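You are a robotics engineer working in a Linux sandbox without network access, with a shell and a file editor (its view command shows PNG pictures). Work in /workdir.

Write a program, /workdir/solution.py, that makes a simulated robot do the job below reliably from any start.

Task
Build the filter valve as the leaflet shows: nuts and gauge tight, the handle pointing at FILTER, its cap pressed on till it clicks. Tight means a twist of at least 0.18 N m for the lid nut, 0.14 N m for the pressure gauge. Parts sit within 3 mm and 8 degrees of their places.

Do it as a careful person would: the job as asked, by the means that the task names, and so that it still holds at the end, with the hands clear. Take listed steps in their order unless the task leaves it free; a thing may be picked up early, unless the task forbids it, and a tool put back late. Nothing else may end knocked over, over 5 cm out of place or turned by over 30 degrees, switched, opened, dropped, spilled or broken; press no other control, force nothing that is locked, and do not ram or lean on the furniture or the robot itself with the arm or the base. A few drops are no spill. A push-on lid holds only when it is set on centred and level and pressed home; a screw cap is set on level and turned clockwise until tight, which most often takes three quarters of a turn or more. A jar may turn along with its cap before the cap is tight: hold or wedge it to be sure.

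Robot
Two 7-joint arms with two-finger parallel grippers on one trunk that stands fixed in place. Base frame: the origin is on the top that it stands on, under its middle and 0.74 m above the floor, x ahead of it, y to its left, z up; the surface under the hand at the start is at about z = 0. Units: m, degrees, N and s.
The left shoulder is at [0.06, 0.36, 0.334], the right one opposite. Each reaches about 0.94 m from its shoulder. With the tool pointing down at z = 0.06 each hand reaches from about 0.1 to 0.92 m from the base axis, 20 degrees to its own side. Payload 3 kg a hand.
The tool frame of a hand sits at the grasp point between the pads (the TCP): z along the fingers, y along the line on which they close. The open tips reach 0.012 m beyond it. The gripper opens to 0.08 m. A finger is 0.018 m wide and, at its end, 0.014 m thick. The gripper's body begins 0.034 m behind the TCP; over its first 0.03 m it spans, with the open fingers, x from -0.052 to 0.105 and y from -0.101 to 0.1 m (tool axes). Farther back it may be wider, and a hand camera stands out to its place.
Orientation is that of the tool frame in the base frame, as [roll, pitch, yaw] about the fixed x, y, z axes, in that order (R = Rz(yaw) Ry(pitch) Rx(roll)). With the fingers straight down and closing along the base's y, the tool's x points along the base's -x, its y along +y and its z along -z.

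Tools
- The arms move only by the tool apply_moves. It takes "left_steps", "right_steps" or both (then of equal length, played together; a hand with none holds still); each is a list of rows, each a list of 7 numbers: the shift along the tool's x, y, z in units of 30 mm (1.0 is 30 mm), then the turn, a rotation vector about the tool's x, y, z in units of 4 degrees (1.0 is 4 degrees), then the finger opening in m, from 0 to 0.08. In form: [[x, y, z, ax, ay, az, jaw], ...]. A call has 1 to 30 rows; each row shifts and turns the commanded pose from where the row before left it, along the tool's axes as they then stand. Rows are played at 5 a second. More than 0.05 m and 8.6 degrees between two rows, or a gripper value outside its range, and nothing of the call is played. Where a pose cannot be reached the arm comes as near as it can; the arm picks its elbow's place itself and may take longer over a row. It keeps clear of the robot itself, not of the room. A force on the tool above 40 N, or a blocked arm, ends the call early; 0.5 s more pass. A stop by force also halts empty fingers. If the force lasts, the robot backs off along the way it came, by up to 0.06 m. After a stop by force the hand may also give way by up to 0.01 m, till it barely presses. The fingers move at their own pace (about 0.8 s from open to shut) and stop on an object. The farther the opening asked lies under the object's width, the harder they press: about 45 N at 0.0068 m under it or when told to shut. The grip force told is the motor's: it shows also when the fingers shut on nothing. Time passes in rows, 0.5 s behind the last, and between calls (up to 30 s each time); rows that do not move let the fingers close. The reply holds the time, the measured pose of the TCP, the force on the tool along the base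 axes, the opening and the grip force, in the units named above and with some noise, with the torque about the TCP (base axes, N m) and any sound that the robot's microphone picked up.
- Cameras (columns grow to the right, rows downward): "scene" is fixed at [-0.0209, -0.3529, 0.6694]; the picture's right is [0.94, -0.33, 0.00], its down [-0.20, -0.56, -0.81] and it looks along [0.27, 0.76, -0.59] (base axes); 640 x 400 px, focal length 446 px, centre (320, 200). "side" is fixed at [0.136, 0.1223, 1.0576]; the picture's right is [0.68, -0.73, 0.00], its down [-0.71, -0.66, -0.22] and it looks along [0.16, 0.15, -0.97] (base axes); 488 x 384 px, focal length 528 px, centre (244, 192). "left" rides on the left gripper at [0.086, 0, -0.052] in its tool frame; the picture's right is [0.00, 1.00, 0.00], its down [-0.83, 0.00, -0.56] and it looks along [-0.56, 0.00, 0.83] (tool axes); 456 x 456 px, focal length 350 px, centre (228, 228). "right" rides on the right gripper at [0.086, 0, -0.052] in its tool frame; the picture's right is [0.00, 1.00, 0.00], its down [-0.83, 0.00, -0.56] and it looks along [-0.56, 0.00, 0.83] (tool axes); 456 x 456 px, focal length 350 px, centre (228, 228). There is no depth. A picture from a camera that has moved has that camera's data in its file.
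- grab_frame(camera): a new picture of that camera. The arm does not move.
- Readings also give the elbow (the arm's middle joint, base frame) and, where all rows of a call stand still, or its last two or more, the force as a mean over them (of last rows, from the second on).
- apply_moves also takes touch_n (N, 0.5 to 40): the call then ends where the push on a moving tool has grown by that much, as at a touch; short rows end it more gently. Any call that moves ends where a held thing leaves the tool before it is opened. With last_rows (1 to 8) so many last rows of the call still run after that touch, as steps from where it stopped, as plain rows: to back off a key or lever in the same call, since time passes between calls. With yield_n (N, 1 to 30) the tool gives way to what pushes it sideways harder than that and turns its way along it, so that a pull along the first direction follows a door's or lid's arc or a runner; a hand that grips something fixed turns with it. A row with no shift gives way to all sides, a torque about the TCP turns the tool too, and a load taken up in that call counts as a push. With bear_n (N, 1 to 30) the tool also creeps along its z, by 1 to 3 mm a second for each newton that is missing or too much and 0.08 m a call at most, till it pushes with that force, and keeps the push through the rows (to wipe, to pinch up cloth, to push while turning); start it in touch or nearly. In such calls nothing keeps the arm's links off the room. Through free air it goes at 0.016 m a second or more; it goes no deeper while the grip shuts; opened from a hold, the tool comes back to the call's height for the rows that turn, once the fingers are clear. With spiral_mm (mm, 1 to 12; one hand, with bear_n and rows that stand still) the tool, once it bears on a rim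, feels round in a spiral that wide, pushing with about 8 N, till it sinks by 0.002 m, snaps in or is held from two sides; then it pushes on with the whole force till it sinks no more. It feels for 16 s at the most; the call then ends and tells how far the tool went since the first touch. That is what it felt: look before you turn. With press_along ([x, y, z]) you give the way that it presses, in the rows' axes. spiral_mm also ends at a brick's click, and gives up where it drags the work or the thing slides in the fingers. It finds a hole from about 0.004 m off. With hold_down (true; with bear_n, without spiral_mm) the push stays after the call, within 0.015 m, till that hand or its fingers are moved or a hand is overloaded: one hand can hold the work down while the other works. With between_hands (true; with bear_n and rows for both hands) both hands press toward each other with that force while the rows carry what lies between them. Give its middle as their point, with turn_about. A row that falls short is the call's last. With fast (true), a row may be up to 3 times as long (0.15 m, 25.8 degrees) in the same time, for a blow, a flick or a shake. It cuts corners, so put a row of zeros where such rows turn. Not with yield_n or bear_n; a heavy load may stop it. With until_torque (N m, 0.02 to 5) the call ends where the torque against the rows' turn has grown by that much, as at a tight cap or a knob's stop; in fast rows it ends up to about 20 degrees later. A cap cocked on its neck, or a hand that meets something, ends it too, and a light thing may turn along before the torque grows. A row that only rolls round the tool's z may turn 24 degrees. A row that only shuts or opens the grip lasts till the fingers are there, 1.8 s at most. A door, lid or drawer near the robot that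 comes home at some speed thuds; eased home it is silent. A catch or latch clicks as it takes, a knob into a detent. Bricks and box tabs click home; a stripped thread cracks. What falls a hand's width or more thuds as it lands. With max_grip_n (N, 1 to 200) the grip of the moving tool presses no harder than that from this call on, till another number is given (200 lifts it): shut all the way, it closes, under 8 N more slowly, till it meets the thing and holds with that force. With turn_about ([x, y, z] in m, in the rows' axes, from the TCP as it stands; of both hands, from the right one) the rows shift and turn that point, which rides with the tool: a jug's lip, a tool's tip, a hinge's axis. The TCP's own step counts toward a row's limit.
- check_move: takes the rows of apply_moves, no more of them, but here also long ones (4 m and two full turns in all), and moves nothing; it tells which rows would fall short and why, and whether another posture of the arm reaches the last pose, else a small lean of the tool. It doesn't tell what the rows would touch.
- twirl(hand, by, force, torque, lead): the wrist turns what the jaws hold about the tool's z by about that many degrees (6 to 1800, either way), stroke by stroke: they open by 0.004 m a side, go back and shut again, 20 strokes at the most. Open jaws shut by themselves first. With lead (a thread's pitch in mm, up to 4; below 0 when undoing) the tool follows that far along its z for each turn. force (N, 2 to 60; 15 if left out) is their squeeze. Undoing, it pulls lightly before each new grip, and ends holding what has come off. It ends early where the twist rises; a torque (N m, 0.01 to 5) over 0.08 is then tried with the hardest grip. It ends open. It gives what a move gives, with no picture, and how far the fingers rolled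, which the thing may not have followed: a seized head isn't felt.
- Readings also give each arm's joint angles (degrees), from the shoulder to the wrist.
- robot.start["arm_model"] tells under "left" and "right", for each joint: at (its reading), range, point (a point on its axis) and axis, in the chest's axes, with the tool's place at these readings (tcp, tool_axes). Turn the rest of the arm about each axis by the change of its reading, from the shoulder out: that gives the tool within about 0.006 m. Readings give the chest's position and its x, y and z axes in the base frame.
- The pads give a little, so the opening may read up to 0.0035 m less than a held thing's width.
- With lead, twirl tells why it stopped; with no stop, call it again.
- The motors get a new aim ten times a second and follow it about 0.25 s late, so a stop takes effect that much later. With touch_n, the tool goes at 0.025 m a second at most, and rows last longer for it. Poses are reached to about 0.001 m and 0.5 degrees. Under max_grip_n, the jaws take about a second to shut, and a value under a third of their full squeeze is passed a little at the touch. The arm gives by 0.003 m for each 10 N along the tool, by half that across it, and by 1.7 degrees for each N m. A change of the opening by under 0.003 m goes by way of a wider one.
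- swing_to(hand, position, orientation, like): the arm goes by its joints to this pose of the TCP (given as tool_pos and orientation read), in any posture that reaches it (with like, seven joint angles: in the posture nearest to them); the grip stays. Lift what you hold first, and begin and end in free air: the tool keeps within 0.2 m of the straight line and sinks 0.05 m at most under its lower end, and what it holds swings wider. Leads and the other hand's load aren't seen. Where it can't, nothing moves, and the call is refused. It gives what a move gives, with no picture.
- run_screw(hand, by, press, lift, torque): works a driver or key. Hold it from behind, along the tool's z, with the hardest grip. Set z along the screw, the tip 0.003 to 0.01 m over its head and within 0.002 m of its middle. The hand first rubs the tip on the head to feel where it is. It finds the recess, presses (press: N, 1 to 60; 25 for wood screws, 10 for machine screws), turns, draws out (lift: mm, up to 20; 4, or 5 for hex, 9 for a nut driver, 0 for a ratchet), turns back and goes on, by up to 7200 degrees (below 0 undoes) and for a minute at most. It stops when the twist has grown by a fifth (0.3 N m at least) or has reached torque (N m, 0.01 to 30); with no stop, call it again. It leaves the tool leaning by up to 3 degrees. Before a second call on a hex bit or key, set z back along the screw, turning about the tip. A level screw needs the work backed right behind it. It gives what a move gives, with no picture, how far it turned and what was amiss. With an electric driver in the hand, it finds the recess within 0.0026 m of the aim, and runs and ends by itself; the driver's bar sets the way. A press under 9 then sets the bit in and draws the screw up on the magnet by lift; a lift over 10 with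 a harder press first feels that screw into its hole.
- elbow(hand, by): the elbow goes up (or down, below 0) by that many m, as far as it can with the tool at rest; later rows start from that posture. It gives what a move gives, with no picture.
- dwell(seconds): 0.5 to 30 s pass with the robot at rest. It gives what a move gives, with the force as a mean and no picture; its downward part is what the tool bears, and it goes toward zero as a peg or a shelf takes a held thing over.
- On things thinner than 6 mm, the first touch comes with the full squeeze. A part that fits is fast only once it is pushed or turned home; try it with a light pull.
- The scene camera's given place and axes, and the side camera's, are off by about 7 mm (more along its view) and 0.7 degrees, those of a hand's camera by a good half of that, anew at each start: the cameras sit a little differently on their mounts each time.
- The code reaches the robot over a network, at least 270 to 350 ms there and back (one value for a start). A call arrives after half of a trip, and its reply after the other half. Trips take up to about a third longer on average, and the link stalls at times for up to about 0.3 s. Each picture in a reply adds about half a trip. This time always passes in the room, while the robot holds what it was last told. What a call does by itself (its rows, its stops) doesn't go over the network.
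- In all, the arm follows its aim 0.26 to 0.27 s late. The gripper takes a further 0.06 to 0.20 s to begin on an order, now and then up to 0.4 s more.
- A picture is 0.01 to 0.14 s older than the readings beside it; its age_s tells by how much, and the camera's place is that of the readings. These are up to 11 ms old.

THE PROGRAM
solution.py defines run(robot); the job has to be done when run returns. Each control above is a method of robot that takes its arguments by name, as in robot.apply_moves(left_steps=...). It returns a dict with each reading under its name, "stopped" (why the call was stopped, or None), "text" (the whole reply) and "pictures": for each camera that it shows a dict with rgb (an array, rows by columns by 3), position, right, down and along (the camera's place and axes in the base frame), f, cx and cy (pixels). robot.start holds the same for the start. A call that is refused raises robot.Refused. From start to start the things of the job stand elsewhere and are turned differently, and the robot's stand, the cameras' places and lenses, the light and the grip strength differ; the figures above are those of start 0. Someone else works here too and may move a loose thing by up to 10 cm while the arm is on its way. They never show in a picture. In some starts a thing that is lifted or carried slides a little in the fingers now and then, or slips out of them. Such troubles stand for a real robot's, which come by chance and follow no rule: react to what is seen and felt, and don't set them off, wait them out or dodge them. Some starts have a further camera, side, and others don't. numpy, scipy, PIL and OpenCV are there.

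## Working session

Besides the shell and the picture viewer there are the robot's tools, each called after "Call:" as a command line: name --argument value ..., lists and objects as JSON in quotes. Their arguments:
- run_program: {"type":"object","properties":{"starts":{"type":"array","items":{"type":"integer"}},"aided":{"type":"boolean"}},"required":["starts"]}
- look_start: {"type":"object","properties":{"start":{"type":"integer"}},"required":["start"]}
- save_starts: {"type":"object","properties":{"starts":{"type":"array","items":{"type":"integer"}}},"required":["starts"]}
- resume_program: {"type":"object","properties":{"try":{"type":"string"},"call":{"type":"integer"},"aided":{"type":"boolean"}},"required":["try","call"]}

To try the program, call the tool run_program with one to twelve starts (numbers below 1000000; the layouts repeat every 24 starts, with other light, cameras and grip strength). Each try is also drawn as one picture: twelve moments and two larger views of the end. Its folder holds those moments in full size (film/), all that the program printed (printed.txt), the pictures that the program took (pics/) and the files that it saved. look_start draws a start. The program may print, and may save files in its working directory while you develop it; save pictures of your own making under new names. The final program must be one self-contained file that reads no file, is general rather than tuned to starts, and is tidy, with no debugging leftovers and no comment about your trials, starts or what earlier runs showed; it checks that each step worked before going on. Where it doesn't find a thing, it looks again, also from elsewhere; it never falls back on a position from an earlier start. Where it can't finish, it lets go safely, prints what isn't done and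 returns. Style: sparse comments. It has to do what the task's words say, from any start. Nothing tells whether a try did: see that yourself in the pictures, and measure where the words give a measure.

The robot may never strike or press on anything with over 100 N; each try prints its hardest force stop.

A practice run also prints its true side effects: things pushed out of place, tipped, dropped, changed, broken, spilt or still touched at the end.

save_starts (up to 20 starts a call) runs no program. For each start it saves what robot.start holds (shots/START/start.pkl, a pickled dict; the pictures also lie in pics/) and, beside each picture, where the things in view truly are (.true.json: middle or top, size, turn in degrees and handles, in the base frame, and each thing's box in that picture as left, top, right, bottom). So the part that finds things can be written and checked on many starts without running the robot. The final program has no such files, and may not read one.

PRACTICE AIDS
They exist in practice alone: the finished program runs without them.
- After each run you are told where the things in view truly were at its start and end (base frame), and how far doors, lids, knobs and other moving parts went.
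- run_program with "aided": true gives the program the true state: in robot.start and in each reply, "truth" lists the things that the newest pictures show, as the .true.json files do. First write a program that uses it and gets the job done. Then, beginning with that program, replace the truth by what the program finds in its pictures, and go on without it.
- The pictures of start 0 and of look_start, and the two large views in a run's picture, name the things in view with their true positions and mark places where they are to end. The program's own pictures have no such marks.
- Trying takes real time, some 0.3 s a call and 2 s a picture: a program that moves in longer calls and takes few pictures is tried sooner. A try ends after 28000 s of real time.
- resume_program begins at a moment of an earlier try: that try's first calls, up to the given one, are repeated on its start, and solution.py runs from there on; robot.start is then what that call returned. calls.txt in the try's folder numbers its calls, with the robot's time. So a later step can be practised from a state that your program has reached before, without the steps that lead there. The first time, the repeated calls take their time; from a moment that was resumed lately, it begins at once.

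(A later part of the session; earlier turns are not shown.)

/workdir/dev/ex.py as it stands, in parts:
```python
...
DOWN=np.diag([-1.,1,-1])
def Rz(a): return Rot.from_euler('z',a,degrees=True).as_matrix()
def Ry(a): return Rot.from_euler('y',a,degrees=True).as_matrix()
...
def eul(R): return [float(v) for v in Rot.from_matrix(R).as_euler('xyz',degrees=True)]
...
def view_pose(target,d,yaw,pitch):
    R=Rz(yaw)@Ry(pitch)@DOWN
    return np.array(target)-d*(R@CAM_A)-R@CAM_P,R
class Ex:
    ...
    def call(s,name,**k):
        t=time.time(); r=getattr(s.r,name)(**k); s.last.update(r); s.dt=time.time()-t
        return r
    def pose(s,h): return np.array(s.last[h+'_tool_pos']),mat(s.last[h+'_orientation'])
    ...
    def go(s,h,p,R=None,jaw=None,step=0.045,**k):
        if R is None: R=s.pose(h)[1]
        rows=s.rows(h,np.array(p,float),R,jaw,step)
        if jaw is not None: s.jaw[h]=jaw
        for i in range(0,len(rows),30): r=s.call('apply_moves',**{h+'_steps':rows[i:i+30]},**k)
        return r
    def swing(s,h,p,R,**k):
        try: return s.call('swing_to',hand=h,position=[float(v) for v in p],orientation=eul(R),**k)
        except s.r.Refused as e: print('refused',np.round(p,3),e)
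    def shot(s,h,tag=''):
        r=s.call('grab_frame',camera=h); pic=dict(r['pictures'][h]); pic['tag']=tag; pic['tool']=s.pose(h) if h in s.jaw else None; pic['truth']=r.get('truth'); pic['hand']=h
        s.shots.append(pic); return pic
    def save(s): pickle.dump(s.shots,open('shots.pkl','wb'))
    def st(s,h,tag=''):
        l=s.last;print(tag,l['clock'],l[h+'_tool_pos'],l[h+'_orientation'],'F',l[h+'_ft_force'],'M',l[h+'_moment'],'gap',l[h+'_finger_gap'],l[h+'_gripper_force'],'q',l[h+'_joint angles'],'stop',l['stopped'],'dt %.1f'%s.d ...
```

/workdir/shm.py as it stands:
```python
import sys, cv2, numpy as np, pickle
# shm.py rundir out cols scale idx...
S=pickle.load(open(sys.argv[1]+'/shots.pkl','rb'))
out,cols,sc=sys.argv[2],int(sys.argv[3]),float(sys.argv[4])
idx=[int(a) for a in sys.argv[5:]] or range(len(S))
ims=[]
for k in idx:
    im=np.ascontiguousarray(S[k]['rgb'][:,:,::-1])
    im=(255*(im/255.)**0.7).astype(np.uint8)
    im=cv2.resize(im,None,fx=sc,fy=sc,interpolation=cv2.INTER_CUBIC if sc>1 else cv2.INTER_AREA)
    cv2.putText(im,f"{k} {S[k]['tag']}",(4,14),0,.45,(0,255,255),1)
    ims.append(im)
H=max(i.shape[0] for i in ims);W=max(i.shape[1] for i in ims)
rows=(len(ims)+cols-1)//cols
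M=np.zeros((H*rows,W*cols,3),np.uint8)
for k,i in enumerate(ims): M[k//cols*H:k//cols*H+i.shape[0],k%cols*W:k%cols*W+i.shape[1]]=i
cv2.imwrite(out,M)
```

View /workdir/pics/a.png

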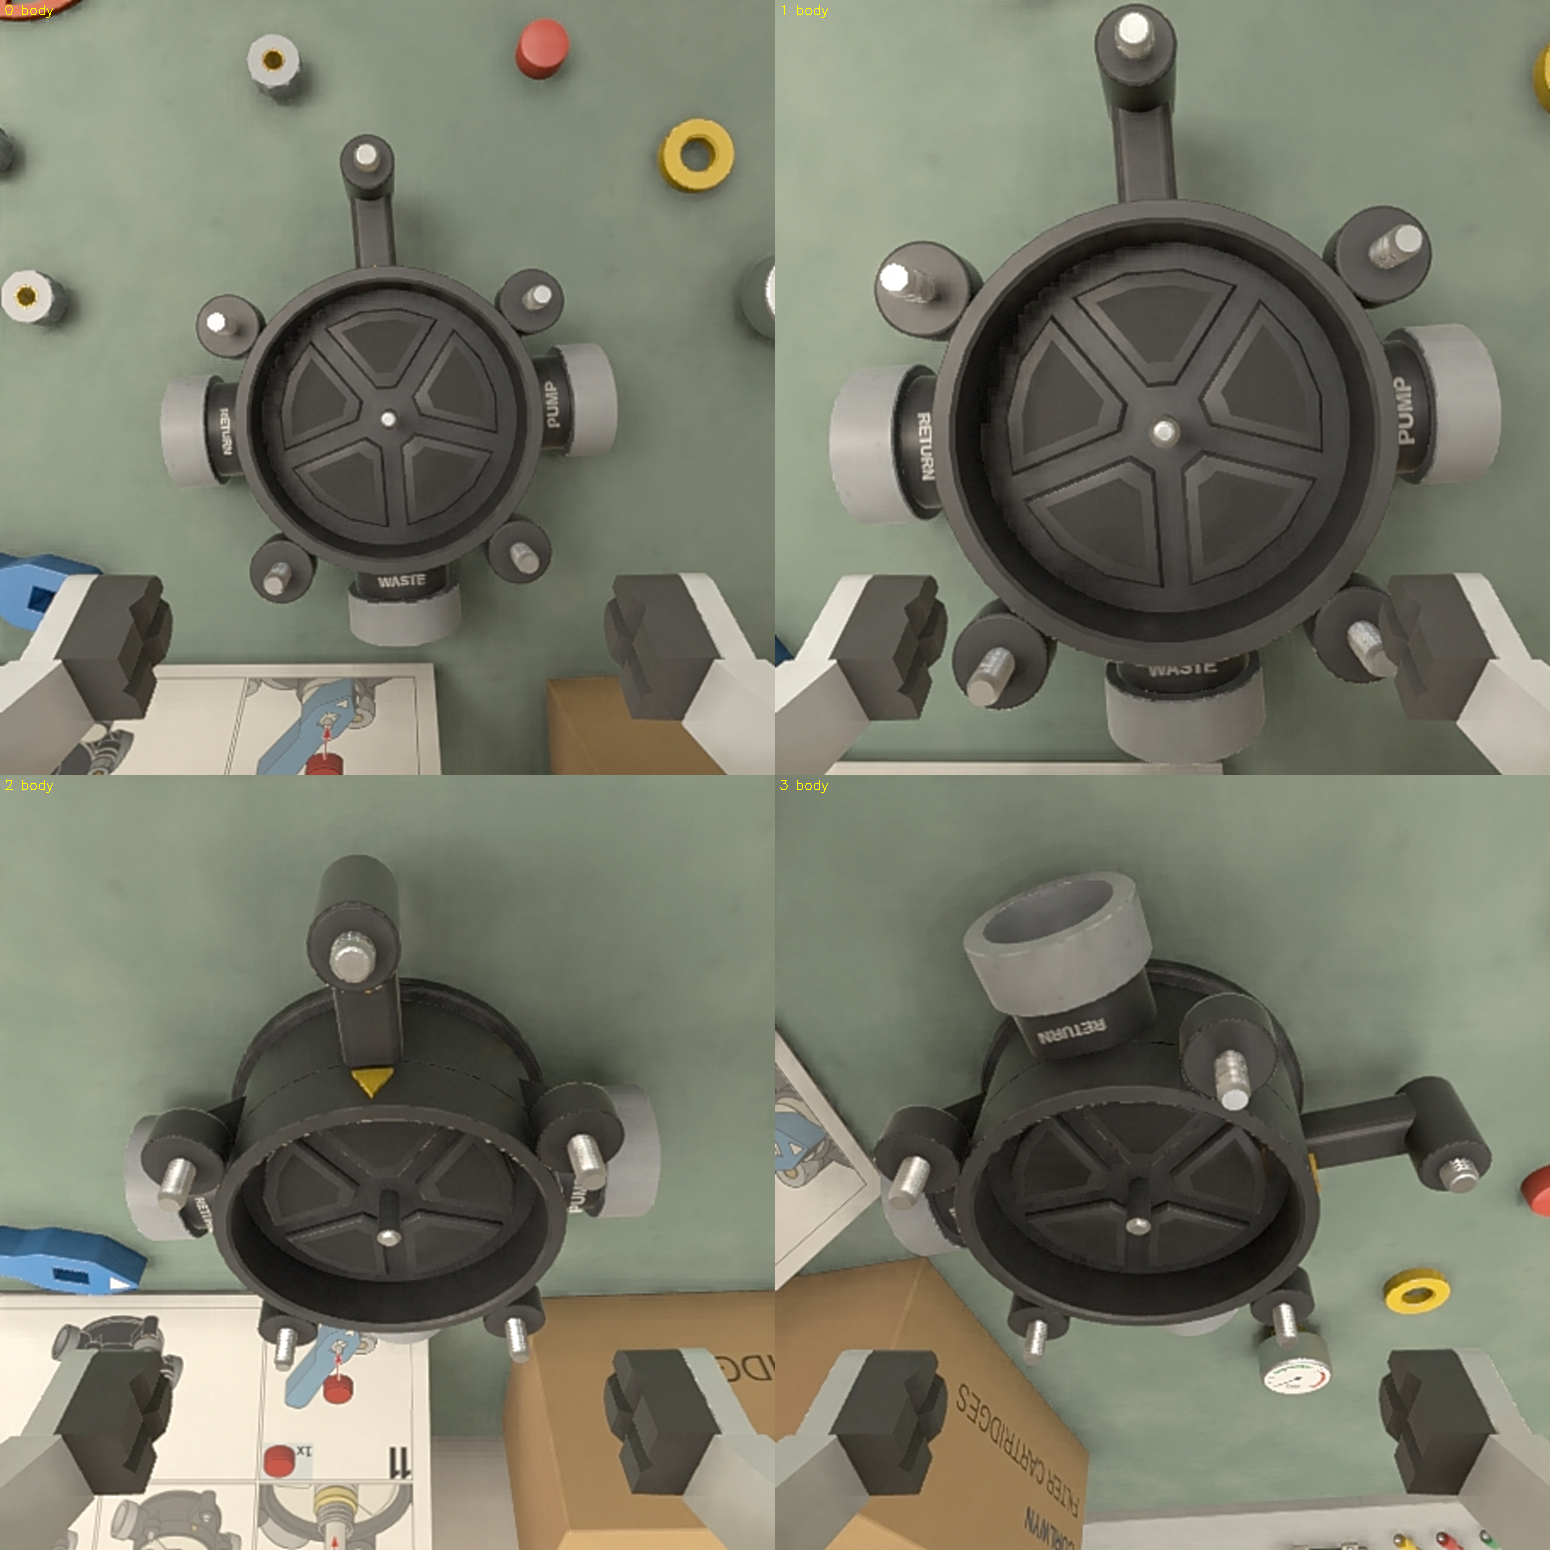

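View /workdir/pics/b.png

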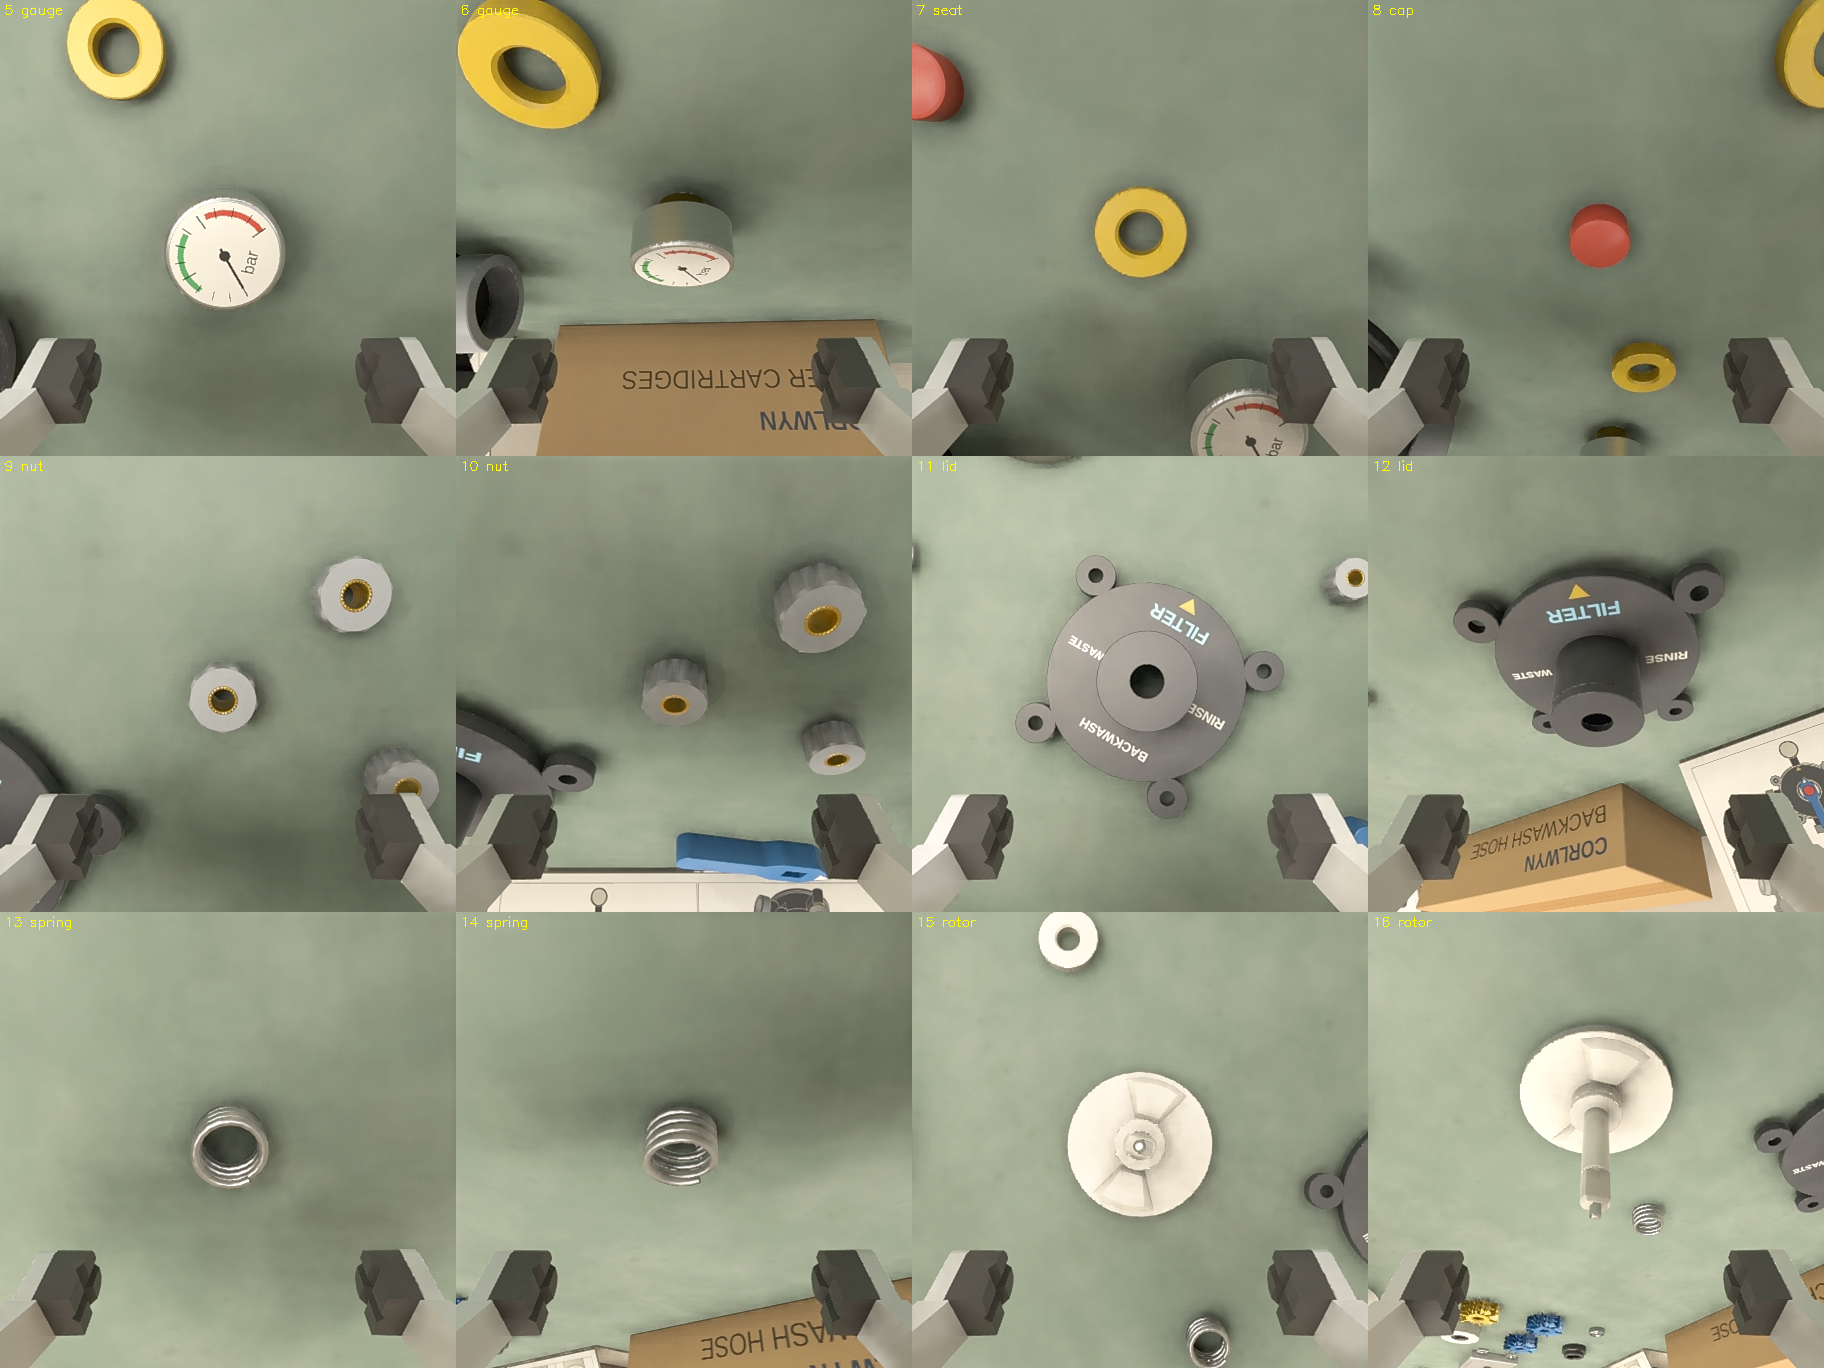

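```bash
cd /workdir; cat > solution.py <<'E'
import sys; sys.path.insert(0,'/workdir/dev')
from ex import *
def run(robot):
    sys.stdout=open('log.txt','w')
    e=Ex(robot); h='left'
    e.swing('right',[0.3,-0.6,0.4],DOWN); e.st('right')
    e.go(h,[0.45,0.36,0.2],DOWN); e.st(h)
    def chk(h,p,R):
        p0,R0=e.pose(h)
        row=[*map(float,R0.T@(np.array(p)-p0)/0.03),*map(float,Rot.from_matrix(R0.T@R).as_rotvec(degrees=True)/4),0.08]
        t=time.time()
        try: r=robot.check_move(**{h+'_steps':[row]}); print(h,np.round(p,3),np.round(eul(R)),{k:v for k,v in r.items() if k not in('truth',)},'%.1f'%(time.time()-t))
        except robot.Refused as x: print('ref',x)
    for r in (0.3,0.25,0.2,0.17,0.14,0.115):
        for yaw in (0,90,180):
            chk(h,[0.06+r,0.36,0.016],Rz(yaw)@DOWN)
    for r in (0.17,0.14,0.115):
        for yaw in (0,180):
            chk(h,[0.06,0.36+r,0.016],Rz(yaw+90)@DOWN)
    for r in (0.14,0.115):
        for yaw in (0,180):
          for t in (15,30):
            chk(h,[0.06,0.36+r,0.016],Rz(90)@Ry(t)@Rz(yaw)@DOWN)
    sys.stdout.flush()
E
```

```text
(no output)
```

Call:
run_program --starts '[0]'

```text
start 0: the program ran to its end; ended at 15 s after 34 calls; force stops 0; side effects: none; picture: runs/005_start0/film.png
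truly, at the start (base frame, m): filter valve body middle [0.436, 0.539, 0.041], turned -86.0 degrees; spider gasket middle [0.197, 0.357, 0.009], turned -171.0 degrees; valve rotor middle [0.221, 0.105, 0.05], turned 103.0 degrees; spring seat middle [0.172, 0.626, 0.004], turned 78.0 degrees; spring seat middle [0.321, 0.69, 0.004], turned 128.0 degrees; valve spring middle [0.331, 0.008, 0.01], turned -5.0 degrees; valve lid middle [0.417, 0.169, 0.028], turned -120.0 degrees; thrust collar middle [0.104, 0.206, 0.004], turned -20.0 degrees; valve handle middle [0.525, 0.353, 0.009], turned 164.0 degrees; lid nut middle [0.278, 0.486, 0.008], turned 141.0 degrees; lid nut middle [0.389, 0.369, 0.008], turned 36.0 degrees; lid nut middle [0.352, 0.297, 0.008], turned 70.0 degrees; lid nut middle [0.315, 0.343, 0.008], turned 92.0 degrees; stem cap middle [0.269, 0.615, 0.006], turned -45.0 degrees; pressure gauge middle [0.391, 0.729, 0.015], turned 167.0 degrees; carton of backwash hose middle [0.655, -0.1, 0.04], turned -92.0 degrees
truly, at the end (base frame, m): filter valve body middle [0.436, 0.539, 0.041], turned -86.0 degrees; spider gasket middle [0.197, 0.357, 0.009], turned -171.0 degrees; valve rotor middle [0.221, 0.105, 0.05], turned 103.0 degrees; spring seat middle [0.172, 0.626, 0.004], turned 78.0 degrees; spring seat middle [0.321, 0.69, 0.004], turned 128.0 degrees; valve spring middle [0.331, 0.008, 0.01], turned -5.0 degrees; valve lid middle [0.417, 0.169, 0.028], turned -120.0 degrees; thrust collar middle [0.104, 0.206, 0.004], turned -20.0 degrees; valve handle middle [0.525, 0.353, 0.009], turned 164.0 degrees; lid nut middle [0.278, 0.486, 0.008], turned 141.0 degrees; lid nut middle [0.389, 0.369, 0.008], turned 36.0 degrees; lid nut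 middle [0.352, 0.297, 0.008], turned 70.0 degrees; lid nut middle [0.315, 0.343, 0.008], turned 92.0 degrees; stem cap middle [0.269, 0.615, 0.006], turned -45.0 degrees; pressure gauge middle [0.391, 0.729, 0.015], turned 167.0 degrees; filter valve leaflet middle [0.664, 0.35, 0.133], turned -90.0 degrees
```

```bash
cd /workdir; d=$(ls -d runs/* | tail -1); cat $d/log.txt | cut -c1-520
```

```text
 2.9 [0.2998, -0.6, 0.4001] [179.9, -0.1, -180.0] F [0.6, -0.3, -0.6] M [-0.01, 0.01, -0.03] gap 0.0801 0.0 q [-5.9, -47.5, -30.2, 144.3, -22.1, 79.8, -23.2] stop None dt 1.5
 4.8 [0.4534, 0.3608, 0.1964] [179.9, -0.1, 180.0] F [-0.2, -1.1, 0.5] M [-0.03, 0.04, 0.02] gap 0.08 0.1 q [-8.9, -13.3, 9.3, 156.1, 3.3, 37.2, -2.5] stop None dt 1.1
left [0.36  0.36  0.016] [180.   0. 180.] {'stopped': None, 'text': 'every row is in reach', 'every row is in reach': '', 'pictures': {}} 0.2
left [0.36  0.36  0.016] [180.   0. -90.] {'stopped': None, 'text': 'every row is in reach', 'every row is in reach': '', 'pictures': {}} 0.9
left [0.36  0.36  0.016] [180.   0.  -0.] {'stopped': None, 'text': 'every row is in reach', 'every row is in reach': '', 'pictures': {}} 0.3
left [0.31  0.36  0.016] [180.   0. 180.] {'stopped': None, 'text': 'every row is in reach', 'every row is in reach': '', 'pictures': {}} 0.5
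left [0.31  0.36  0.016] [180.   0. -90.] {'stopped': None, 'text': 'every row is in reach', 'every row is in reach': '', 'pictures': {}} 0.8
left [0.31  0.36  0.016] [180.   0.  -0.] {'stopped': None, 'text': 'left hand would fall short: row 1 (row 1: joint 3, 7 at its end (1 is at the shoulder); short by 0.028 m and 21.0 degrees; another posture of the arm reaches the last pose)', 'left hand would fall short': 'row 1 (row 1: joint 3, 7 at its end (1 is at the shoulder); short by 0.028 m and 21.0 degrees; another posture of the arm reaches the last pose)', 'pictures': {}} 1.2
left [0.26  0.36  0.016] [180.   0. 180.] {'stopped': None, 'text': "left hand would fall short: row 1 (row 1: the arm would meet the robot's body; short by 0.015 m and 0.0 degrees; no clear posture reaches the last pose from here; it does with the tool turned by [-11.0, 11.0, 0.0] degrees about the base axes)", 'left hand would fall short': "row 1 (row 1: the arm would meet the robot's body; short by 0.015 m and 0.0 degrees; no clear posture reaches the last pose from here; it does with the tool turned by [-11.0, 
left [0.26  0.36  0.016] [180.   0. -90.] {'stopped': None, 'text': "left hand would fall short: row 1 (row 1: the arm would meet the robot's body; short by 0.007 m and 2.0 degrees; no clear posture reaches the last pose from here; it does with the tool turned by [-11.0, 11.0, 0.0] degrees about the base axes)", 'left hand would fall short': "row 1 (row 1: the arm would meet the robot's body; short by 0.007 m and 2.0 degrees; no clear posture reaches the last pose from here; it does with the tool turned by [-11.0, 
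left [0.26  0.36  0.016] [180.   0.  -0.] {'stopped': None, 'text': 'left hand would fall short: row 1 (row 1: joint 4, 7 at its end (1 is at the shoulder); short by 0.044 m and 30.0 degrees; another posture of the arm reaches the last pose)', 'left hand would fall short': 'row 1 (row 1: joint 4, 7 at its end (1 is at the shoulder); short by 0.044 m and 30.0 degrees; another posture of the arm reaches the last pose)', 'pictures': {}} 0.9
left [0.23  0.36  0.016] [180.   0. 180.] {'stopped': None, 'text': "left hand would fall short: row 1 (row 1: the arm would meet the robot's body; short by 0.11 m and 0.0 degrees; no clear posture reaches the last pose from here; it does with the tool turned by [0.0, 30.0, 0.0] degrees about the base axes)", 'left hand would fall short': "row 1 (row 1: the arm would meet the robot's body; short by 0.11 m and 0.0 degrees; no clear posture reaches the last pose from here; it does with the tool turned by [0.0, 30.0, 
left [0.23  0.36  0.016] [180.   0. -90.] {'stopped': None, 'text': 'left hand would fall short: row 1 (row 1: joint 4 at its end (1 is at the shoulder); short by 0.106 m and 33.0 degrees; no clear posture reaches the last pose from here)', 'left hand would fall short': 'row 1 (row 1: joint 4 at its end (1 is at the shoulder); short by 0.106 m and 33.0 degrees; no clear posture reaches the last pose from here)', 'pictures': {}} 0.7
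left [0.23  0.36  0.016] [180.   0.  -0.] {'stopped': None, 'text': 'left hand would fall short: row 1 (row 1: joint 4 at its end (1 is at the shoulder); short by 0.112 m and 70.0 degrees; another posture of the arm reaches the last pose)', 'left hand would fall short': 'row 1 (row 1: joint 4 at its end (1 is at the shoulder); short by 0.112 m and 70.0 degrees; another posture of the arm reaches the last pose)', 'pictures': {}} 0.8
left [0.2   0.36  0.016] [180.   0. 180.] {'stopped': None, 'text': "left hand would fall short: row 1 (row 1: the arm would meet the robot's body; short by 0.148 m and 0.0 degrees; no clear posture reaches the last pose from here)", 'left hand would fall short': "row 1 (row 1: the arm would meet the robot's body; short by 0.148 m and 0.0 degrees; no clear posture reaches the last pose from here)", 'pictures': {}} 0.4
left [0.2   0.36  0.016] [180.   0. -90.] {'stopped': None, 'text': "left hand would fall short: row 1 (row 1: the arm would meet the robot's body; short by 0.145 m and 42.0 degrees; no clear posture reaches the last pose from here)", 'left hand would fall short': "row 1 (row 1: the arm would meet the robot's body; short by 0.145 m and 42.0 degrees; no clear posture reaches the last pose from here)", 'pictures': {}} 0.4
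left [0.2   0.36  0.016] [180.   0.  -0.] {'stopped': None, 'text': 'left hand would fall short: row 1 (row 1: joint 4 at its end (1 is at the shoulder); short by 0.15 m and 86.0 degrees; no clear posture reaches the last pose from here; it does with the tool turned by [-21.0, 21.0, 0.0] degrees about the base axes)', 'left hand would fall short': 'row 1 (row 1: joint 4 at its end (1 is at the shoulder); short by 0.15 m and 86.0 degrees; no clear posture reaches the last pose from here; it does with the tool turned
left [0.175 0.36  0.016] [180.   0. 180.] {'stopped': None, 'text': "left hand would fall short: row 1 (row 1: the arm would meet the robot's body; short by 0.178 m and 0.0 degrees; no clear posture reaches the last pose from here)", 'left hand would fall short': "row 1 (row 1: the arm would meet the robot's body; short by 0.178 m and 0.0 degrees; no clear posture reaches the last pose from here)", 'pictures': {}} 0.4
left [0.175 0.36  0.016] [180.   0. -90.] {'stopped': None, 'text': "left hand would fall short: row 1 (row 1: the arm would meet the robot's body; short by 0.174 m and 47.0 degrees; no clear posture reaches the last pose from here)", 'left hand would fall short': "row 1 (row 1: the arm would meet the robot's body; short by 0.174 m and 47.0 degrees; no clear posture reaches the last pose from here)", 'pictures': {}} 0.4
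left [0.175 0.36  0.016] [180.   0.  -0.] {'stopped': None, 'text': "left hand would fall short: row 1 (row 1: the arm would meet the robot's body; short by 0.179 m and 97.0 degrees; no clear posture reaches the last pose from here)", 'left hand would fall short': "row 1 (row 1: the arm would meet the robot's body; short by 0.179 m and 97.0 degrees; no clear posture reaches the last pose from here)", 'pictures': {}} 1.2
left [0.06  0.53  0.016] [180.   0. -90.] {'stopped': None, 'text': 'left hand would fall short: row 1 (row 1: joint 4 at its end (1 is at the shoulder); short by 0.303 m and 59.0 degrees; no clear posture reaches the last pose from here; it does with the tool turned by [-30.0, 0.0, 0.0] degrees about the base axes)', 'left hand would fall short': 'row 1 (row 1: joint 4 at its end (1 is at the shoulder); short by 0.303 m and 59.0 degrees; no clear posture reaches the last pose from here; it does with the tool turne
left [0.06  0.53  0.016] [180.   0.  90.] {'stopped': None, 'text': 'left hand would fall short: row 1 (row 1: joint 4 at its end (1 is at the shoulder); short by 0.303 m and 59.0 degrees; another posture of the arm reaches the last pose)', 'left hand would fall short': 'row 1 (row 1: joint 4 at its end (1 is at the shoulder); short by 0.303 m and 59.0 degrees; another posture of the arm reaches the last pose)', 'pictures': {}} 0.4
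left [0.06  0.5   0.016] [180.   0. -90.] {'stopped': None, 'text': "left hand would fall short: row 1 (row 1: the arm would meet the robot's body; short by 0.302 m and 60.0 degrees; no clear posture reaches the last pose from here)", 'left hand would fall short': "row 1 (row 1: the arm would meet the robot's body; short by 0.302 m and 60.0 degrees; no clear posture reaches the last pose from here)", 'pictures': {}} 0.5
left [0.06  0.5   0.016] [180.   0.  90.] {'stopped': None, 'text': "left hand would fall short: row 1 (row 1: the arm would meet the robot's body; short by 0.302 m and 60.0 degrees; no clear posture reaches the last pose from here; it does with the tool turned by [-11.0, -11.0, 0.0] degrees about the base axes)", 'left hand would fall short': "row 1 (row 1: the arm would meet the robot's body; short by 0.302 m and 60.0 degrees; no clear posture reaches the last pose from here; it does with the tool turned by [-11.
left [0.06  0.475 0.016] [180.   0. -90.] {'stopped': None, 'text': "left hand would fall short: row 1 (row 1: the arm would meet the robot's body; short by 0.3 m and 60.0 degrees; no clear posture reaches the last pose from here)", 'left hand would fall short': "row 1 (row 1: the arm would meet the robot's body; short by 0.3 m and 60.0 degrees; no clear posture reaches the last pose from here)", 'pictures': {}} 0.5
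left [0.06  0.475 0.016] [180.   0.  90.] {'stopped': None, 'text': "left hand would fall short: row 1 (row 1: the arm would meet the robot's body; short by 0.3 m and 60.0 degrees; no clear posture reaches the last pose from here; it does with the tool turned by [-30.0, 0.0, 0.0] degrees about the base axes)", 'left hand would fall short': "row 1 (row 1: the arm would meet the robot's body; short by 0.3 m and 60.0 degrees; no clear posture reaches the last pose from here; it does with the tool turned by [-30.0, 0.0
left [0.06  0.5   0.016] [-180.  -15.  -90.] {'stopped': None, 'text': 'left hand would fall short: row 1 (row 1: joint 4 at its end (1 is at the shoulder); short by 0.274 m and 55.0 degrees; no clear posture reaches the last pose from here; it does with the tool turned by [-30.0, 0.0, 0.0] degrees about the base axes)', 'left hand would fall short': 'row 1 (row 1: joint 4 at its end (1 is at the shoulder); short by 0.274 m and 55.0 degrees; no clear posture reaches the last pose from here; it does with the tool tu
left [0.06  0.5   0.016] [-180.  -30.  -90.] {'stopped': None, 'text': 'left hand would fall short: row 1 (row 1: joint 2, 4 at its end (1 is at the shoulder); short by 0.233 m and 48.0 degrees; no clear posture reaches the last pose from here; it does with the tool turned by [-11.0, -9.0, 5.0] degrees about the base axes)', 'left hand would fall short': 'row 1 (row 1: joint 2, 4 at its end (1 is at the shoulder); short by 0.233 m and 48.0 degrees; no clear posture reaches the last pose from here; it does with the 
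left [0.06  0.5   0.016] [180.  15.  90.] {'stopped': None, 'text': 'left hand would fall short: row 1 (row 1: joint 4 at its end (1 is at the shoulder); short by 0.306 m and 61.0 degrees; another posture of the arm reaches the last pose)', 'left hand would fall short': 'row 1 (row 1: joint 4 at its end (1 is at the shoulder); short by 0.306 m and 61.0 degrees; another posture of the arm reaches the last pose)', 'pictures': {}} 0.5
left [0.06  0.5   0.016] [180.  30.  90.] {'stopped': None, 'text': 'left hand would fall short: row 1 (row 1: joint 4 at its end (1 is at the shoulder); short by 0.31 m and 64.0 degrees; another posture of the arm reaches the last pose)', 'left hand would fall short': 'row 1 (row 1: joint 4 at its end (1 is at the shoulder); short by 0.31 m and 64.0 degrees; another posture of the arm reaches the last pose)', 'pictures': {}} 0.5
left [0.06  0.475 0.016] [-180.  -15.  -90.] {'stopped': None, 'text': "left hand would fall short: row 1 (row 1: the arm would meet the robot's body; short by 0.277 m and 57.0 degrees; no clear posture reaches the last pose from here)", 'left hand would fall short': "row 1 (row 1: the arm would meet the robot's body; short by 0.277 m and 57.0 degrees; no clear posture reaches the last pose from here)", 'pictures': {}} 0.5
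left [0.06  0.475 0.016] [-180.  -30.  -90.] {'stopped': None, 'text': 'left hand would fall short: row 1 (row 1: joint 2, 4 at its end (1 is at the shoulder); short by 0.24 m and 50.0 degrees; no clear posture reaches the last pose from here; it does with the tool turned by [-21.0, -18.0, 11.0] degrees about the base axes)', 'left hand would fall short': 'row 1 (row 1: joint 2, 4 at its end (1 is at the shoulder); short by 0.24 m and 50.0 degrees; no clear posture reaches the last pose from here; it does with the 
left [0.06  0.475 0.016] [180.  15.  90.] {'stopped': None, 'text': 'left hand would fall short: row 1 (row 1: joint 4 at its end (1 is at the shoulder); short by 0.305 m and 62.0 degrees; no clear posture reaches the last pose from here; it does with the tool turned by [-15.0, 0.0, 0.0] degrees about the base axes)', 'left hand would fall short': 'row 1 (row 1: joint 4 at its end (1 is at the shoulder); short by 0.305 m and 62.0 degrees; no clear posture reaches the last pose from here; it does with the tool turne
left [0.06  0.475 0.016] [180.  30.  90.] {'stopped': None, 'text': 'left hand would fall short: row 1 (row 1: joint 4 at its end (1 is at the shoulder); short by 0.311 m and 66.0 degrees; another posture of the arm reaches the last pose)', 'left hand would fall short': 'row 1 (row 1: joint 4 at its end (1 is at the shoulder); short by 0.311 m and 66.0 degrees; another posture of the arm reaches the last pose)', 'pictures': {}} 0.5
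```

```bash
cd /workdir; cat > dev/ba.py <<'E'
import numpy as np, cv2, pickle, sys
from scipy.optimize import least_squares
from scipy.spatial.transform import Rotation as Rot
def campose(p): return np.array(p['position'],float), np.array([p['right'],p['down'],p['along']],float).T
def cam(p,c):
    o,R=campose(p); u,_,vt=np.linalg.svd(R); R=u@vt
    return o+R@c[:3]*1e-3, R@Rot.from_rotvec(c[3:6],degrees=True).as_matrix()
def ray(p,c,uv):
    o,R=cam(p,c); f=p['f']*(1+(c[6]*1e-3 if len(c)>6 else 0))
    x=(uv-[p['cx']-.5,p['cy']-.5])/f
    if len(c)>7: x=x*(1+c[7]*1e-2*(x**2).sum(1,keepdims=True))
    d=np.c_[x,np.ones(len(x))]@R.T
    return o,d/np.linalg.norm(d,axis=1,keepdims=True)
def matches(S):
    sift=cv2.SIFT_create(contrastThreshold=0.02,enable_precise_upscale=True); F=[]
    m=np.full((456,456),255,np.uint8); m[325:,:115]=0; m[325:,345:]=0
    for p in S:
        k,d=sift.detectAndCompute(cv2.cvtColor(p['rgb'],cv2.COLOR_RGB2GRAY),m); F.append((np.array([a.pt for a in k]),d))
    M=[]
    for i in range(len(S)):
        for j in range(i):
            if len(F[i][0])<3 or len(F[j][0])<3: continue
            mm=[a for a,b in cv2.BFMatcher().knnMatch(F[i][1],F[j][1],k=2) if a.distance<.7*b.distance]
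            if len(mm)<4: continue
            a=F[i][0][[x.queryIdx for x in mm]]; b=F[j][0][[x.trainIdx for x in mm]]
            M.append((i,j,a,b))
    return M
def res(c,S,M):
    out=[]
    for i,j,a,b in M:
        o1,d1=ray(S[i],c,a);o2,d2=ray(S[j],c,b);t=o2-o1
        n1=np.cross(t,d1);n2=np.cross(t,d2)
        out.append((n1*d2).sum(1)/np.sqrt((n1**2).sum(1)+(n2**2).sum(1))*350)
    return np.concatenate(out)
if __name__=='__main__':
    S=[p for p in pickle.load(open(sys.argv[1]+'/shots.pkl','rb')) if p['hand']=='left']
    M=matches(S); print([(i,j,len(a)) for i,j,a,b in M if len(a)>10])
    for n in(6,8):
        c=np.zeros(n)
        for s in(5,1,.3): r=least_squares(res,c,args=(S,M),loss='cauchy',f_scale=s); c=r.x
        e=res(c,S,M); print(c.round(2),len(e),(abs(e)<1).sum(),np.median(abs(e)),(np.sqrt(np.diag(np.linalg.inv(r.jac.T@r.jac)))*.3).round(2))
    for p in S[:4]:
        o,R=campose(p);tp,tR=p['tool'];print((tR.T@(o-tp)).round(4),(tR.T@R).round(4)[:,2])
E
python3 dev/ba.py runs/004_start0
```

```text
[(1, 0, 43), (3, 0, 20), (3, 1, 14), (3, 2, 16), (4, 0, 15), (4, 1, 17), (4, 2, 11), (4, 3, 14), (7, 5, 15), (12, 2, 21), (12, 6, 14), (12, 8, 12), (12, 11, 50), (15, 9, 14), (15, 13, 11), (16, 13, 11), (16, 14, 14)]
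[ 2.37 -1.11 -7.9   0.34 -0.65  0.34] 558 83 55.29887098162962 [0.27 0.23 0.34 0.05 0.06 0.05]Traceback (most recent call last):
  File "/workdir/dev/ba.py", line 41, in <module>
    e=res(c,S,M); print(c.round(2),len(e),(abs(e)<1).sum(),np.median(abs(e)),(np.sqrt(np.diag(np.linalg.inv(r.jac.T@r.jac)))*.3).round(2))
                                                                                              ~~~~~~~~~~~~~^^^^^^^^^^^^^^^
    ainv = _umath_linalg.inv(a, signature=signature)
    raise LinAlgError("Singular matrix")
numpy.linalg.LinAlgError: Singular matrix
```

```bash
cd /workdir; cat > dev/truth.py <<'E'
import json,glob,pickle,numpy as np
def layout(s):
    T={}
    for f in glob.glob(f'/workdir/shots/{s}/pics/*.true.json'):
        for t in json.load(open(f))['things']: T[(t['name'],tuple(t['centre']))]=t
    return list(T.values())
if __name__=='__main__':
    for s in range(24):
        L=layout(s)
        near=[(t['name'].split()[-1],round(float(np.hypot(t['centre'][0]-.06,t['centre'][1]-.36)),2)) for t in L if np.hypot(t['centre'][0]-.06,t['centre'][1]-.36)<.22]
        b=[t for t in L if 'body' in t['name']][0]
        print(s,b['centre'][:2],b['yaw'],' '.join(f'{a}:{c}' for a,c in near), {t['foot_top_z'][0] for t in L},{t['tilt'] for t in L})
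    for t in layout(20): print(t['name'],t['centre'][:2],t['yaw'],end='; ')
E
python3 dev/truth.py
```

```text
0 [0.436, 0.539] -86.0 gasket:0.14 collar:0.16 {0.0} {0}
1 [0.308, 0.571] -89.0 gasket:0.15 rotor:0.17 seat:0.12 {0.0} {0}
2 [0.356, 0.275] -87.0 cap:0.12 {0.0} {0}
3 [0.321, 0.62] -90.0 gasket:0.16 rotor:0.22 collar:0.13 {0.0} {0}
4 [0.321, 0.62] -90.0 gasket:0.18 rotor:0.21 seat:0.15 {0.0} {0}
5 [0.367, 0.596] -89.0 spring:0.13 collar:0.16 {0.0} {0}
6 [0.427, 0.3] -90.0 seat:0.19 cap:0.14 {0.0} {0}
7 [0.345, 0.599] -74.0 gasket:0.15 seat:0.2 cap:0.19 {0.0} {0}
8 [0.366, 0.585] -88.0 gasket:0.21 rotor:0.21 collar:0.12 {0.0} {0}
9 [0.371, 0.27] -90.0 gasket:0.21 seat:0.13 nut:0.21 cap:0.14 {0.0} {0}
10 [0.371, 0.57] -90.0 gasket:0.22 spring:0.12 collar:0.18 {0.0} {0}
11 [0.371, 0.27] -90.0 seat:0.16 cap:0.12 {0.0} {0}
12 [0.321, 0.22] -90.0 seat:0.13 cap:0.2 {0.0} {0}
13 [0.371, 0.57] -90.0 gasket:0.18 spring:0.19 collar:0.16 {0.0} {0}
14 [0.371, 0.62] -90.0  {0.0} {0}
15 [0.282, 0.623] -91.0 gasket:0.18 spring:0.11 collar:0.21 {0.0} {0}
16 [0.337, 0.279] -92.0 spring:0.19 cap:0.19 {0.0} {0}
17 [0.362, 0.592] -94.0 seat:0.12 collar:0.12 {0.0} {0}
18 [0.371, 0.57] -90.0 gasket:0.15 spring:0.21 collar:0.2 {0.0} {0}
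19 [0.321, 0.52] -90.0 collar:0.18 nut:0.17 cap:0.12 {0.0} {0}
20 [0.358, 0.277] -7.0 cap:0.16 {0.0} {0}
21 [0.348, 0.678] -89.0 rotor:0.2 spring:0.22 {0.0} {0}
22 [0.31, 0.635] -86.0 gasket:0.18 rotor:0.21 spring:0.12 collar:0.13 {0.0} {0}
23 [0.236, 0.17] 170.0  {0.0} {0}
filter valve body [0.358, 0.277] -7.0; spider gasket [0.158, -0.1] -113.0; valve rotor [0.186, -0.269] 73.0; spring seat [0.299, 0.011] -6.0; spring seat [0.309, 0.108] 126.0; valve spring [0.209, 0.026] -29.0; valve lid [0.443, -0.192] -83.0; thrust collar [0.207, 0.147] -139.0; valve handle [0.507, 0.022] -176.0; lid nut [0.375, 0.032] -83.0; lid nut [0.367, -0.062] -90.0; lid nut [0.412, 0.085] 128.0; lid nut [0.431, -0.061] -81.0; stem cap [0.196, 0.271] -94.0; pressure gauge [0.509, 0.376] 45.0; carton of filter cartridges [0.655, 0.41] -87.0; 
```

```bash
cd /workdir; cat >> dev/ex.py <<'E'
    def view(s,h,tag,t,d,yaw,pitch,zs=0.2):
        p,R=view_pose(t,d,yaw,pitch); p0,R0=s.pose(h)
        if p0[2]<zs-.01: s.go(h,[*p0[:2],zs])
        if s.swing(h,[*p[:2],max(p[2],zs)],R):
            s.go(h,p,R); s.call('dwell',seconds=0.5); s.shot(h,tag)
E
cat > solution.py <<'E'
import sys; sys.path.insert(0,'/workdir/dev')
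from ex import *
from truth import layout
def run(robot):
    sys.stdout=open('log.txt','w')
    e=Ex(robot); h='left'
    T={t['name'].split()[-1]:t for t in layout(14)}
    e.swing('right',[0.3,-0.6,0.4],DOWN)
    B=np.array([0.375,0.62,0.05])
    for d,yaw,pitch in [(.22,0,34),(.22,60,34),(.22,110,34),(.22,-50,34),(.22,-90,34),(.3,0,34),(.22,0,15),(.22,60,10),(.22,-60,10),(.22,0,50),(.2,0,-10),(.2,90,-10),(.2,30,-25)]:
        e.view(h,'body',B,d,yaw,pitch)
    for n,V in dict(gasket=[(.15,0,34),(.15,-30,55),(.15,0,-5)],rotor=[(.17,-40,34),(.18,-40,0),(.17,-40,-25),(.17,-90,-10)],lid=[(.17,0,34),(.17,0,0),(.17,-30,-25)],handle=[(.14,0,34),(.14,0,10)],collar=[(.13,0,34)]).items():
        for d,yaw,pitch in V: e.view(h,n,T[n]['centre'],d,yaw,pitch)
    e.go(h,e.pose(h)[0]+[0,0,0.1])
    for y in (.4,.32): e.view(h,'leaflet',(0.63,y+.05,0.17),0.165,0,-12,0.28)
    e.swing(h,[0.4,0.2,0.3],DOWN)
    e.go(h,e.pose(h)[0],jaw=0.03); e.shot(h,'jaw')
    e.swing('right',[0.33,-0.12,0.36],Rz(90)@Ry(-56)@DOWN); e.shot('right','hand')
    e.go(h,e.pose(h)[0],Rz(-90)@DOWN); e.shot('right','hand')
    e.save()
    sys.stdout.flush()
E
```

```text
(no output)
```

Call:
run_program --starts '[14]' --aided true

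```text
start 14: the program ran to its end; ended at 202 s after 139 calls; force stops 0; side effects: none; picture: runs/006_start14/film.png
truly, at the start (base frame, m): filter valve body middle [0.371, 0.62, 0.041], turned -90.0 degrees; spider gasket middle [0.282, 0.43, 0.009], turned -174.0 degrees; valve rotor middle [0.255, 0.183, 0.05], turned 174.0 degrees; spring seat middle [0.522, 0.638, 0.004], turned 91.0 degrees; spring seat middle [0.26, 0.785, 0.004], turned 72.0 degrees; valve spring middle [0.335, 0.288, 0.01], turned -97.0 degrees; valve lid middle [0.459, 0.255, 0.028], turned -90.0 degrees; thrust collar middle [0.21, 0.532, 0.004], turned 80.0 degrees; valve handle middle [0.519, 0.475, 0.009], turned 168.0 degrees; lid nut middle [0.372, 0.44, 0.008], turned -92.0 degrees; lid nut middle [0.498, 0.367, 0.008], turned -63.0 degrees; lid nut middle [0.373, 0.491, 0.008], turned -103.0 degrees; lid nut middle [0.423, 0.435, 0.008], turned -94.0 degrees; stem cap middle [0.172, 0.708, 0.006], turned -95.0 degrees; pressure gauge middle [0.382, 0.821, 0.015], turned 6.0 degrees; carton of backwash hose middle [0.655, 0.0, 0.04], turned -92.0 degrees
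truly, at the end (base frame, m): filter valve body middle [0.369, 0.62, 0.041], turned -90.0 degrees; spider gasket middle [0.282, 0.43, 0.009], turned -174.0 degrees; valve rotor middle [0.255, 0.183, 0.05], turned 174.0 degrees; spring seat middle [0.522, 0.638, 0.004], turned 91.0 degrees; spring seat middle [0.26, 0.785, 0.004], turned 72.0 degrees; valve spring middle [0.335, 0.288, 0.01], turned -97.0 degrees; valve lid middle [0.441, 0.159, 0.028], turned -90.0 degrees; thrust collar middle [0.21, 0.532, 0.004], turned 80.0 degrees; valve handle middle [0.519, 0.475, 0.009], turned 168.0 degrees; lid nut middle [0.372, 0.44, 0.008], turned -92.0 degrees; lid nut middle [0.498, 0.367, 0.008], turned -63.0 degrees; lid nut middle [0.373, 0.491, 0.008], turned -103.0 degrees; lid nut middle [0.423, 0.435, 0.008], turned -94.0 degrees; stem cap middle [0.172, 0.708, 0.006], turned -95.0 degrees; pressure gauge middle [0.382, 0.821, 0.015], turned 6.0 degrees; yellow brush ring middle [0.26, -0.2, 0.009], turned -68.0 degrees
```

```bash
cd /workdir; d=$(ls -d runs/* | tail -1); cat $d/log.txt | cut -c1-200; python3 dev/ba.py $d | cut -c1-300; python3 -c "
import pickle;print([(i,s['tag']) for i,s in enumerate(pickle.load(open('$d/shots.pkl','rb')))])"
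```

```text
refused [0.277 0.43  0.2  ] it found no way there; nothing moved
refused [0.255 0.208 0.2  ] it found no way there; nothing moved
[(1, 0, 155), (2, 0, 110), (2, 1, 156), (3, 0, 118), (3, 1, 135), (3, 2, 122), (4, 0, 102), (4, 1, 105), (4, 2, 98), (4, 3, 116), (5, 0, 83), (5, 1, 77), (5, 2, 85), (5, 3, 70), (5, 4, 64), (6, 0, 22), (6, 1, 20), (6, 2, 25), (6, 3, 20), (6, 4, 20), (6, 5, 38), (7, 0, 13), (7, 1, 13), (7, 2, 14), (7
[ 0.6   0.52  1.35 -0.15  0.02  0.32] 5640 2029 10.887904114795587 [0.   0.   0.22 0.   0.   0.01]
[(0, 'body'), (1, 'body'), (2, 'body'), (3, 'body'), (4, 'body'), (5, 'body'), (6, 'body'), (7, 'body'), (8, 'body'), (9, 'body'), (10, 'body'), (11, 'body'), (12, 'body'), (13, 'gasket'), (14, 'gasket'), (15, 'rotor'), (16, 'rotor'), (17, 'rotor'), (18, 'lid'), (19, 'lid'), (20, 'lid'), (21, 'handle'), (22, 'handle'), (23, 'collar'), (24, 'leaflet'), (25, 'leaflet'), (26, 'jaw'), (27, 'hand'), (28, 'hand')]Traceback (most recent call last):
  File "/workdir/dev/ba.py", line 41, in <module>
    e=res(c,S,M); print(c.round(2),len(e),(abs(e)<1).sum(),np.median(abs(e)),(np.sqrt(np.diag(np.linalg.inv(r.jac.T@r.jac)))*.3).round(2))
                                                                                              ~~~~~~~~~~~~~^^^^^^^^^^^^^^^
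    ainv = _umath_linalg.inv(a, signature=signature)
    raise LinAlgError("Singular matrix")
numpy.linalg.LinAlgError: Singular matrix
```

```bash
cd /workdir; d=$(ls -d runs/* | tail -1); python3 shm.py $d pics/a.png 4 1 0 5 9 12 13 14 15 16 17 18 20 21 24 26 27 28; python3 -c "
import pickle
for i,s in enumerate(pickle.load(open('$d/shots.pkl','rb'))):
    print(i,[(t['name'].split()[-1],t['centre'][:2]) for t in s['truth'] if t['name'] in('filter valve body','valve lid')],end=' ')"
```

```text
0 [('body', [0.371, 0.62]), ('lid', [0.459, 0.255])] 1 [('body', [0.371, 0.62]), ('lid', [0.459, 0.255])] 2 [('body', [0.371, 0.62]), ('lid', [0.459, 0.255])] 3 [('body', [0.371, 0.62]), ('lid', [0.459, 0.255])] 4 [('body', [0.371, 0.62]), ('lid', [0.459, 0.255])] 5 [('body', [0.371, 0.62]), ('lid', [0.459, 0.255])] 6 [('body', [0.371, 0.62]), ('lid', [0.459, 0.255])] 7 [('body', [0.371, 0.62]), ('lid', [0.459, 0.255])] 8 [('body', [0.371, 0.62]), ('lid', [0.459, 0.255])] 9 [('body', [0.371, 0.62]), ('lid', [0.459, 0.255])] 10 [('body', [0.371, 0.62]), ('lid', [0.459, 0.255])] 11 [('body', [0.371, 0.62]), ('lid', [0.459, 0.255])] 12 [('body', [0.371, 0.62]), ('lid', [0.459, 0.255])] 13 [('body', [0.371, 0.62]), ('lid', [0.459, 0.255])] 14 [('body', [0.371, 0.62]), ('lid', [0.459, 0.255])] 15 [('body', [0.371, 0.62]), ('lid', [0.459, 0.255])] 16 [('body', [0.371, 0.62]), ('lid', [0.459, 0.255])] 17 [('body', [0.371, 0.62]), ('lid', [0.459, 0.255])] 18 [('body', [0.371, 0.62]), ('lid', [0.441, 0.159])] 19 [('body', [0.371, 0.62]), ('lid', [0.441, 0.159])] 20 [('body', [0.371, 0.62]), ('lid', [0.441, 0.159])] 21 [('body', [0.371, 0.62]), ('lid', [0.441, 0.159])] 22 [('body', [0.371, 0.62]), ('lid', [0.441, 0.159])] 23 [('body', [0.369, 0.62]), ('lid', [0.441, 0.159])] 24 [('body',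 [0.369, 0.62]), ('lid', [0.441, 0.159])] 25 [('body', [0.369, 0.62]), ('lid', [0.441, 0.159])] 26 [('body', [0.369, 0.62]), ('lid', [0.441, 0.159])] 27 [('body', [0.369, 0.62]), ('lid', [0.441, 0.159])] 28 [('body', [0.369, 0.62]), ('lid', [0.441, 0.159])] 
```

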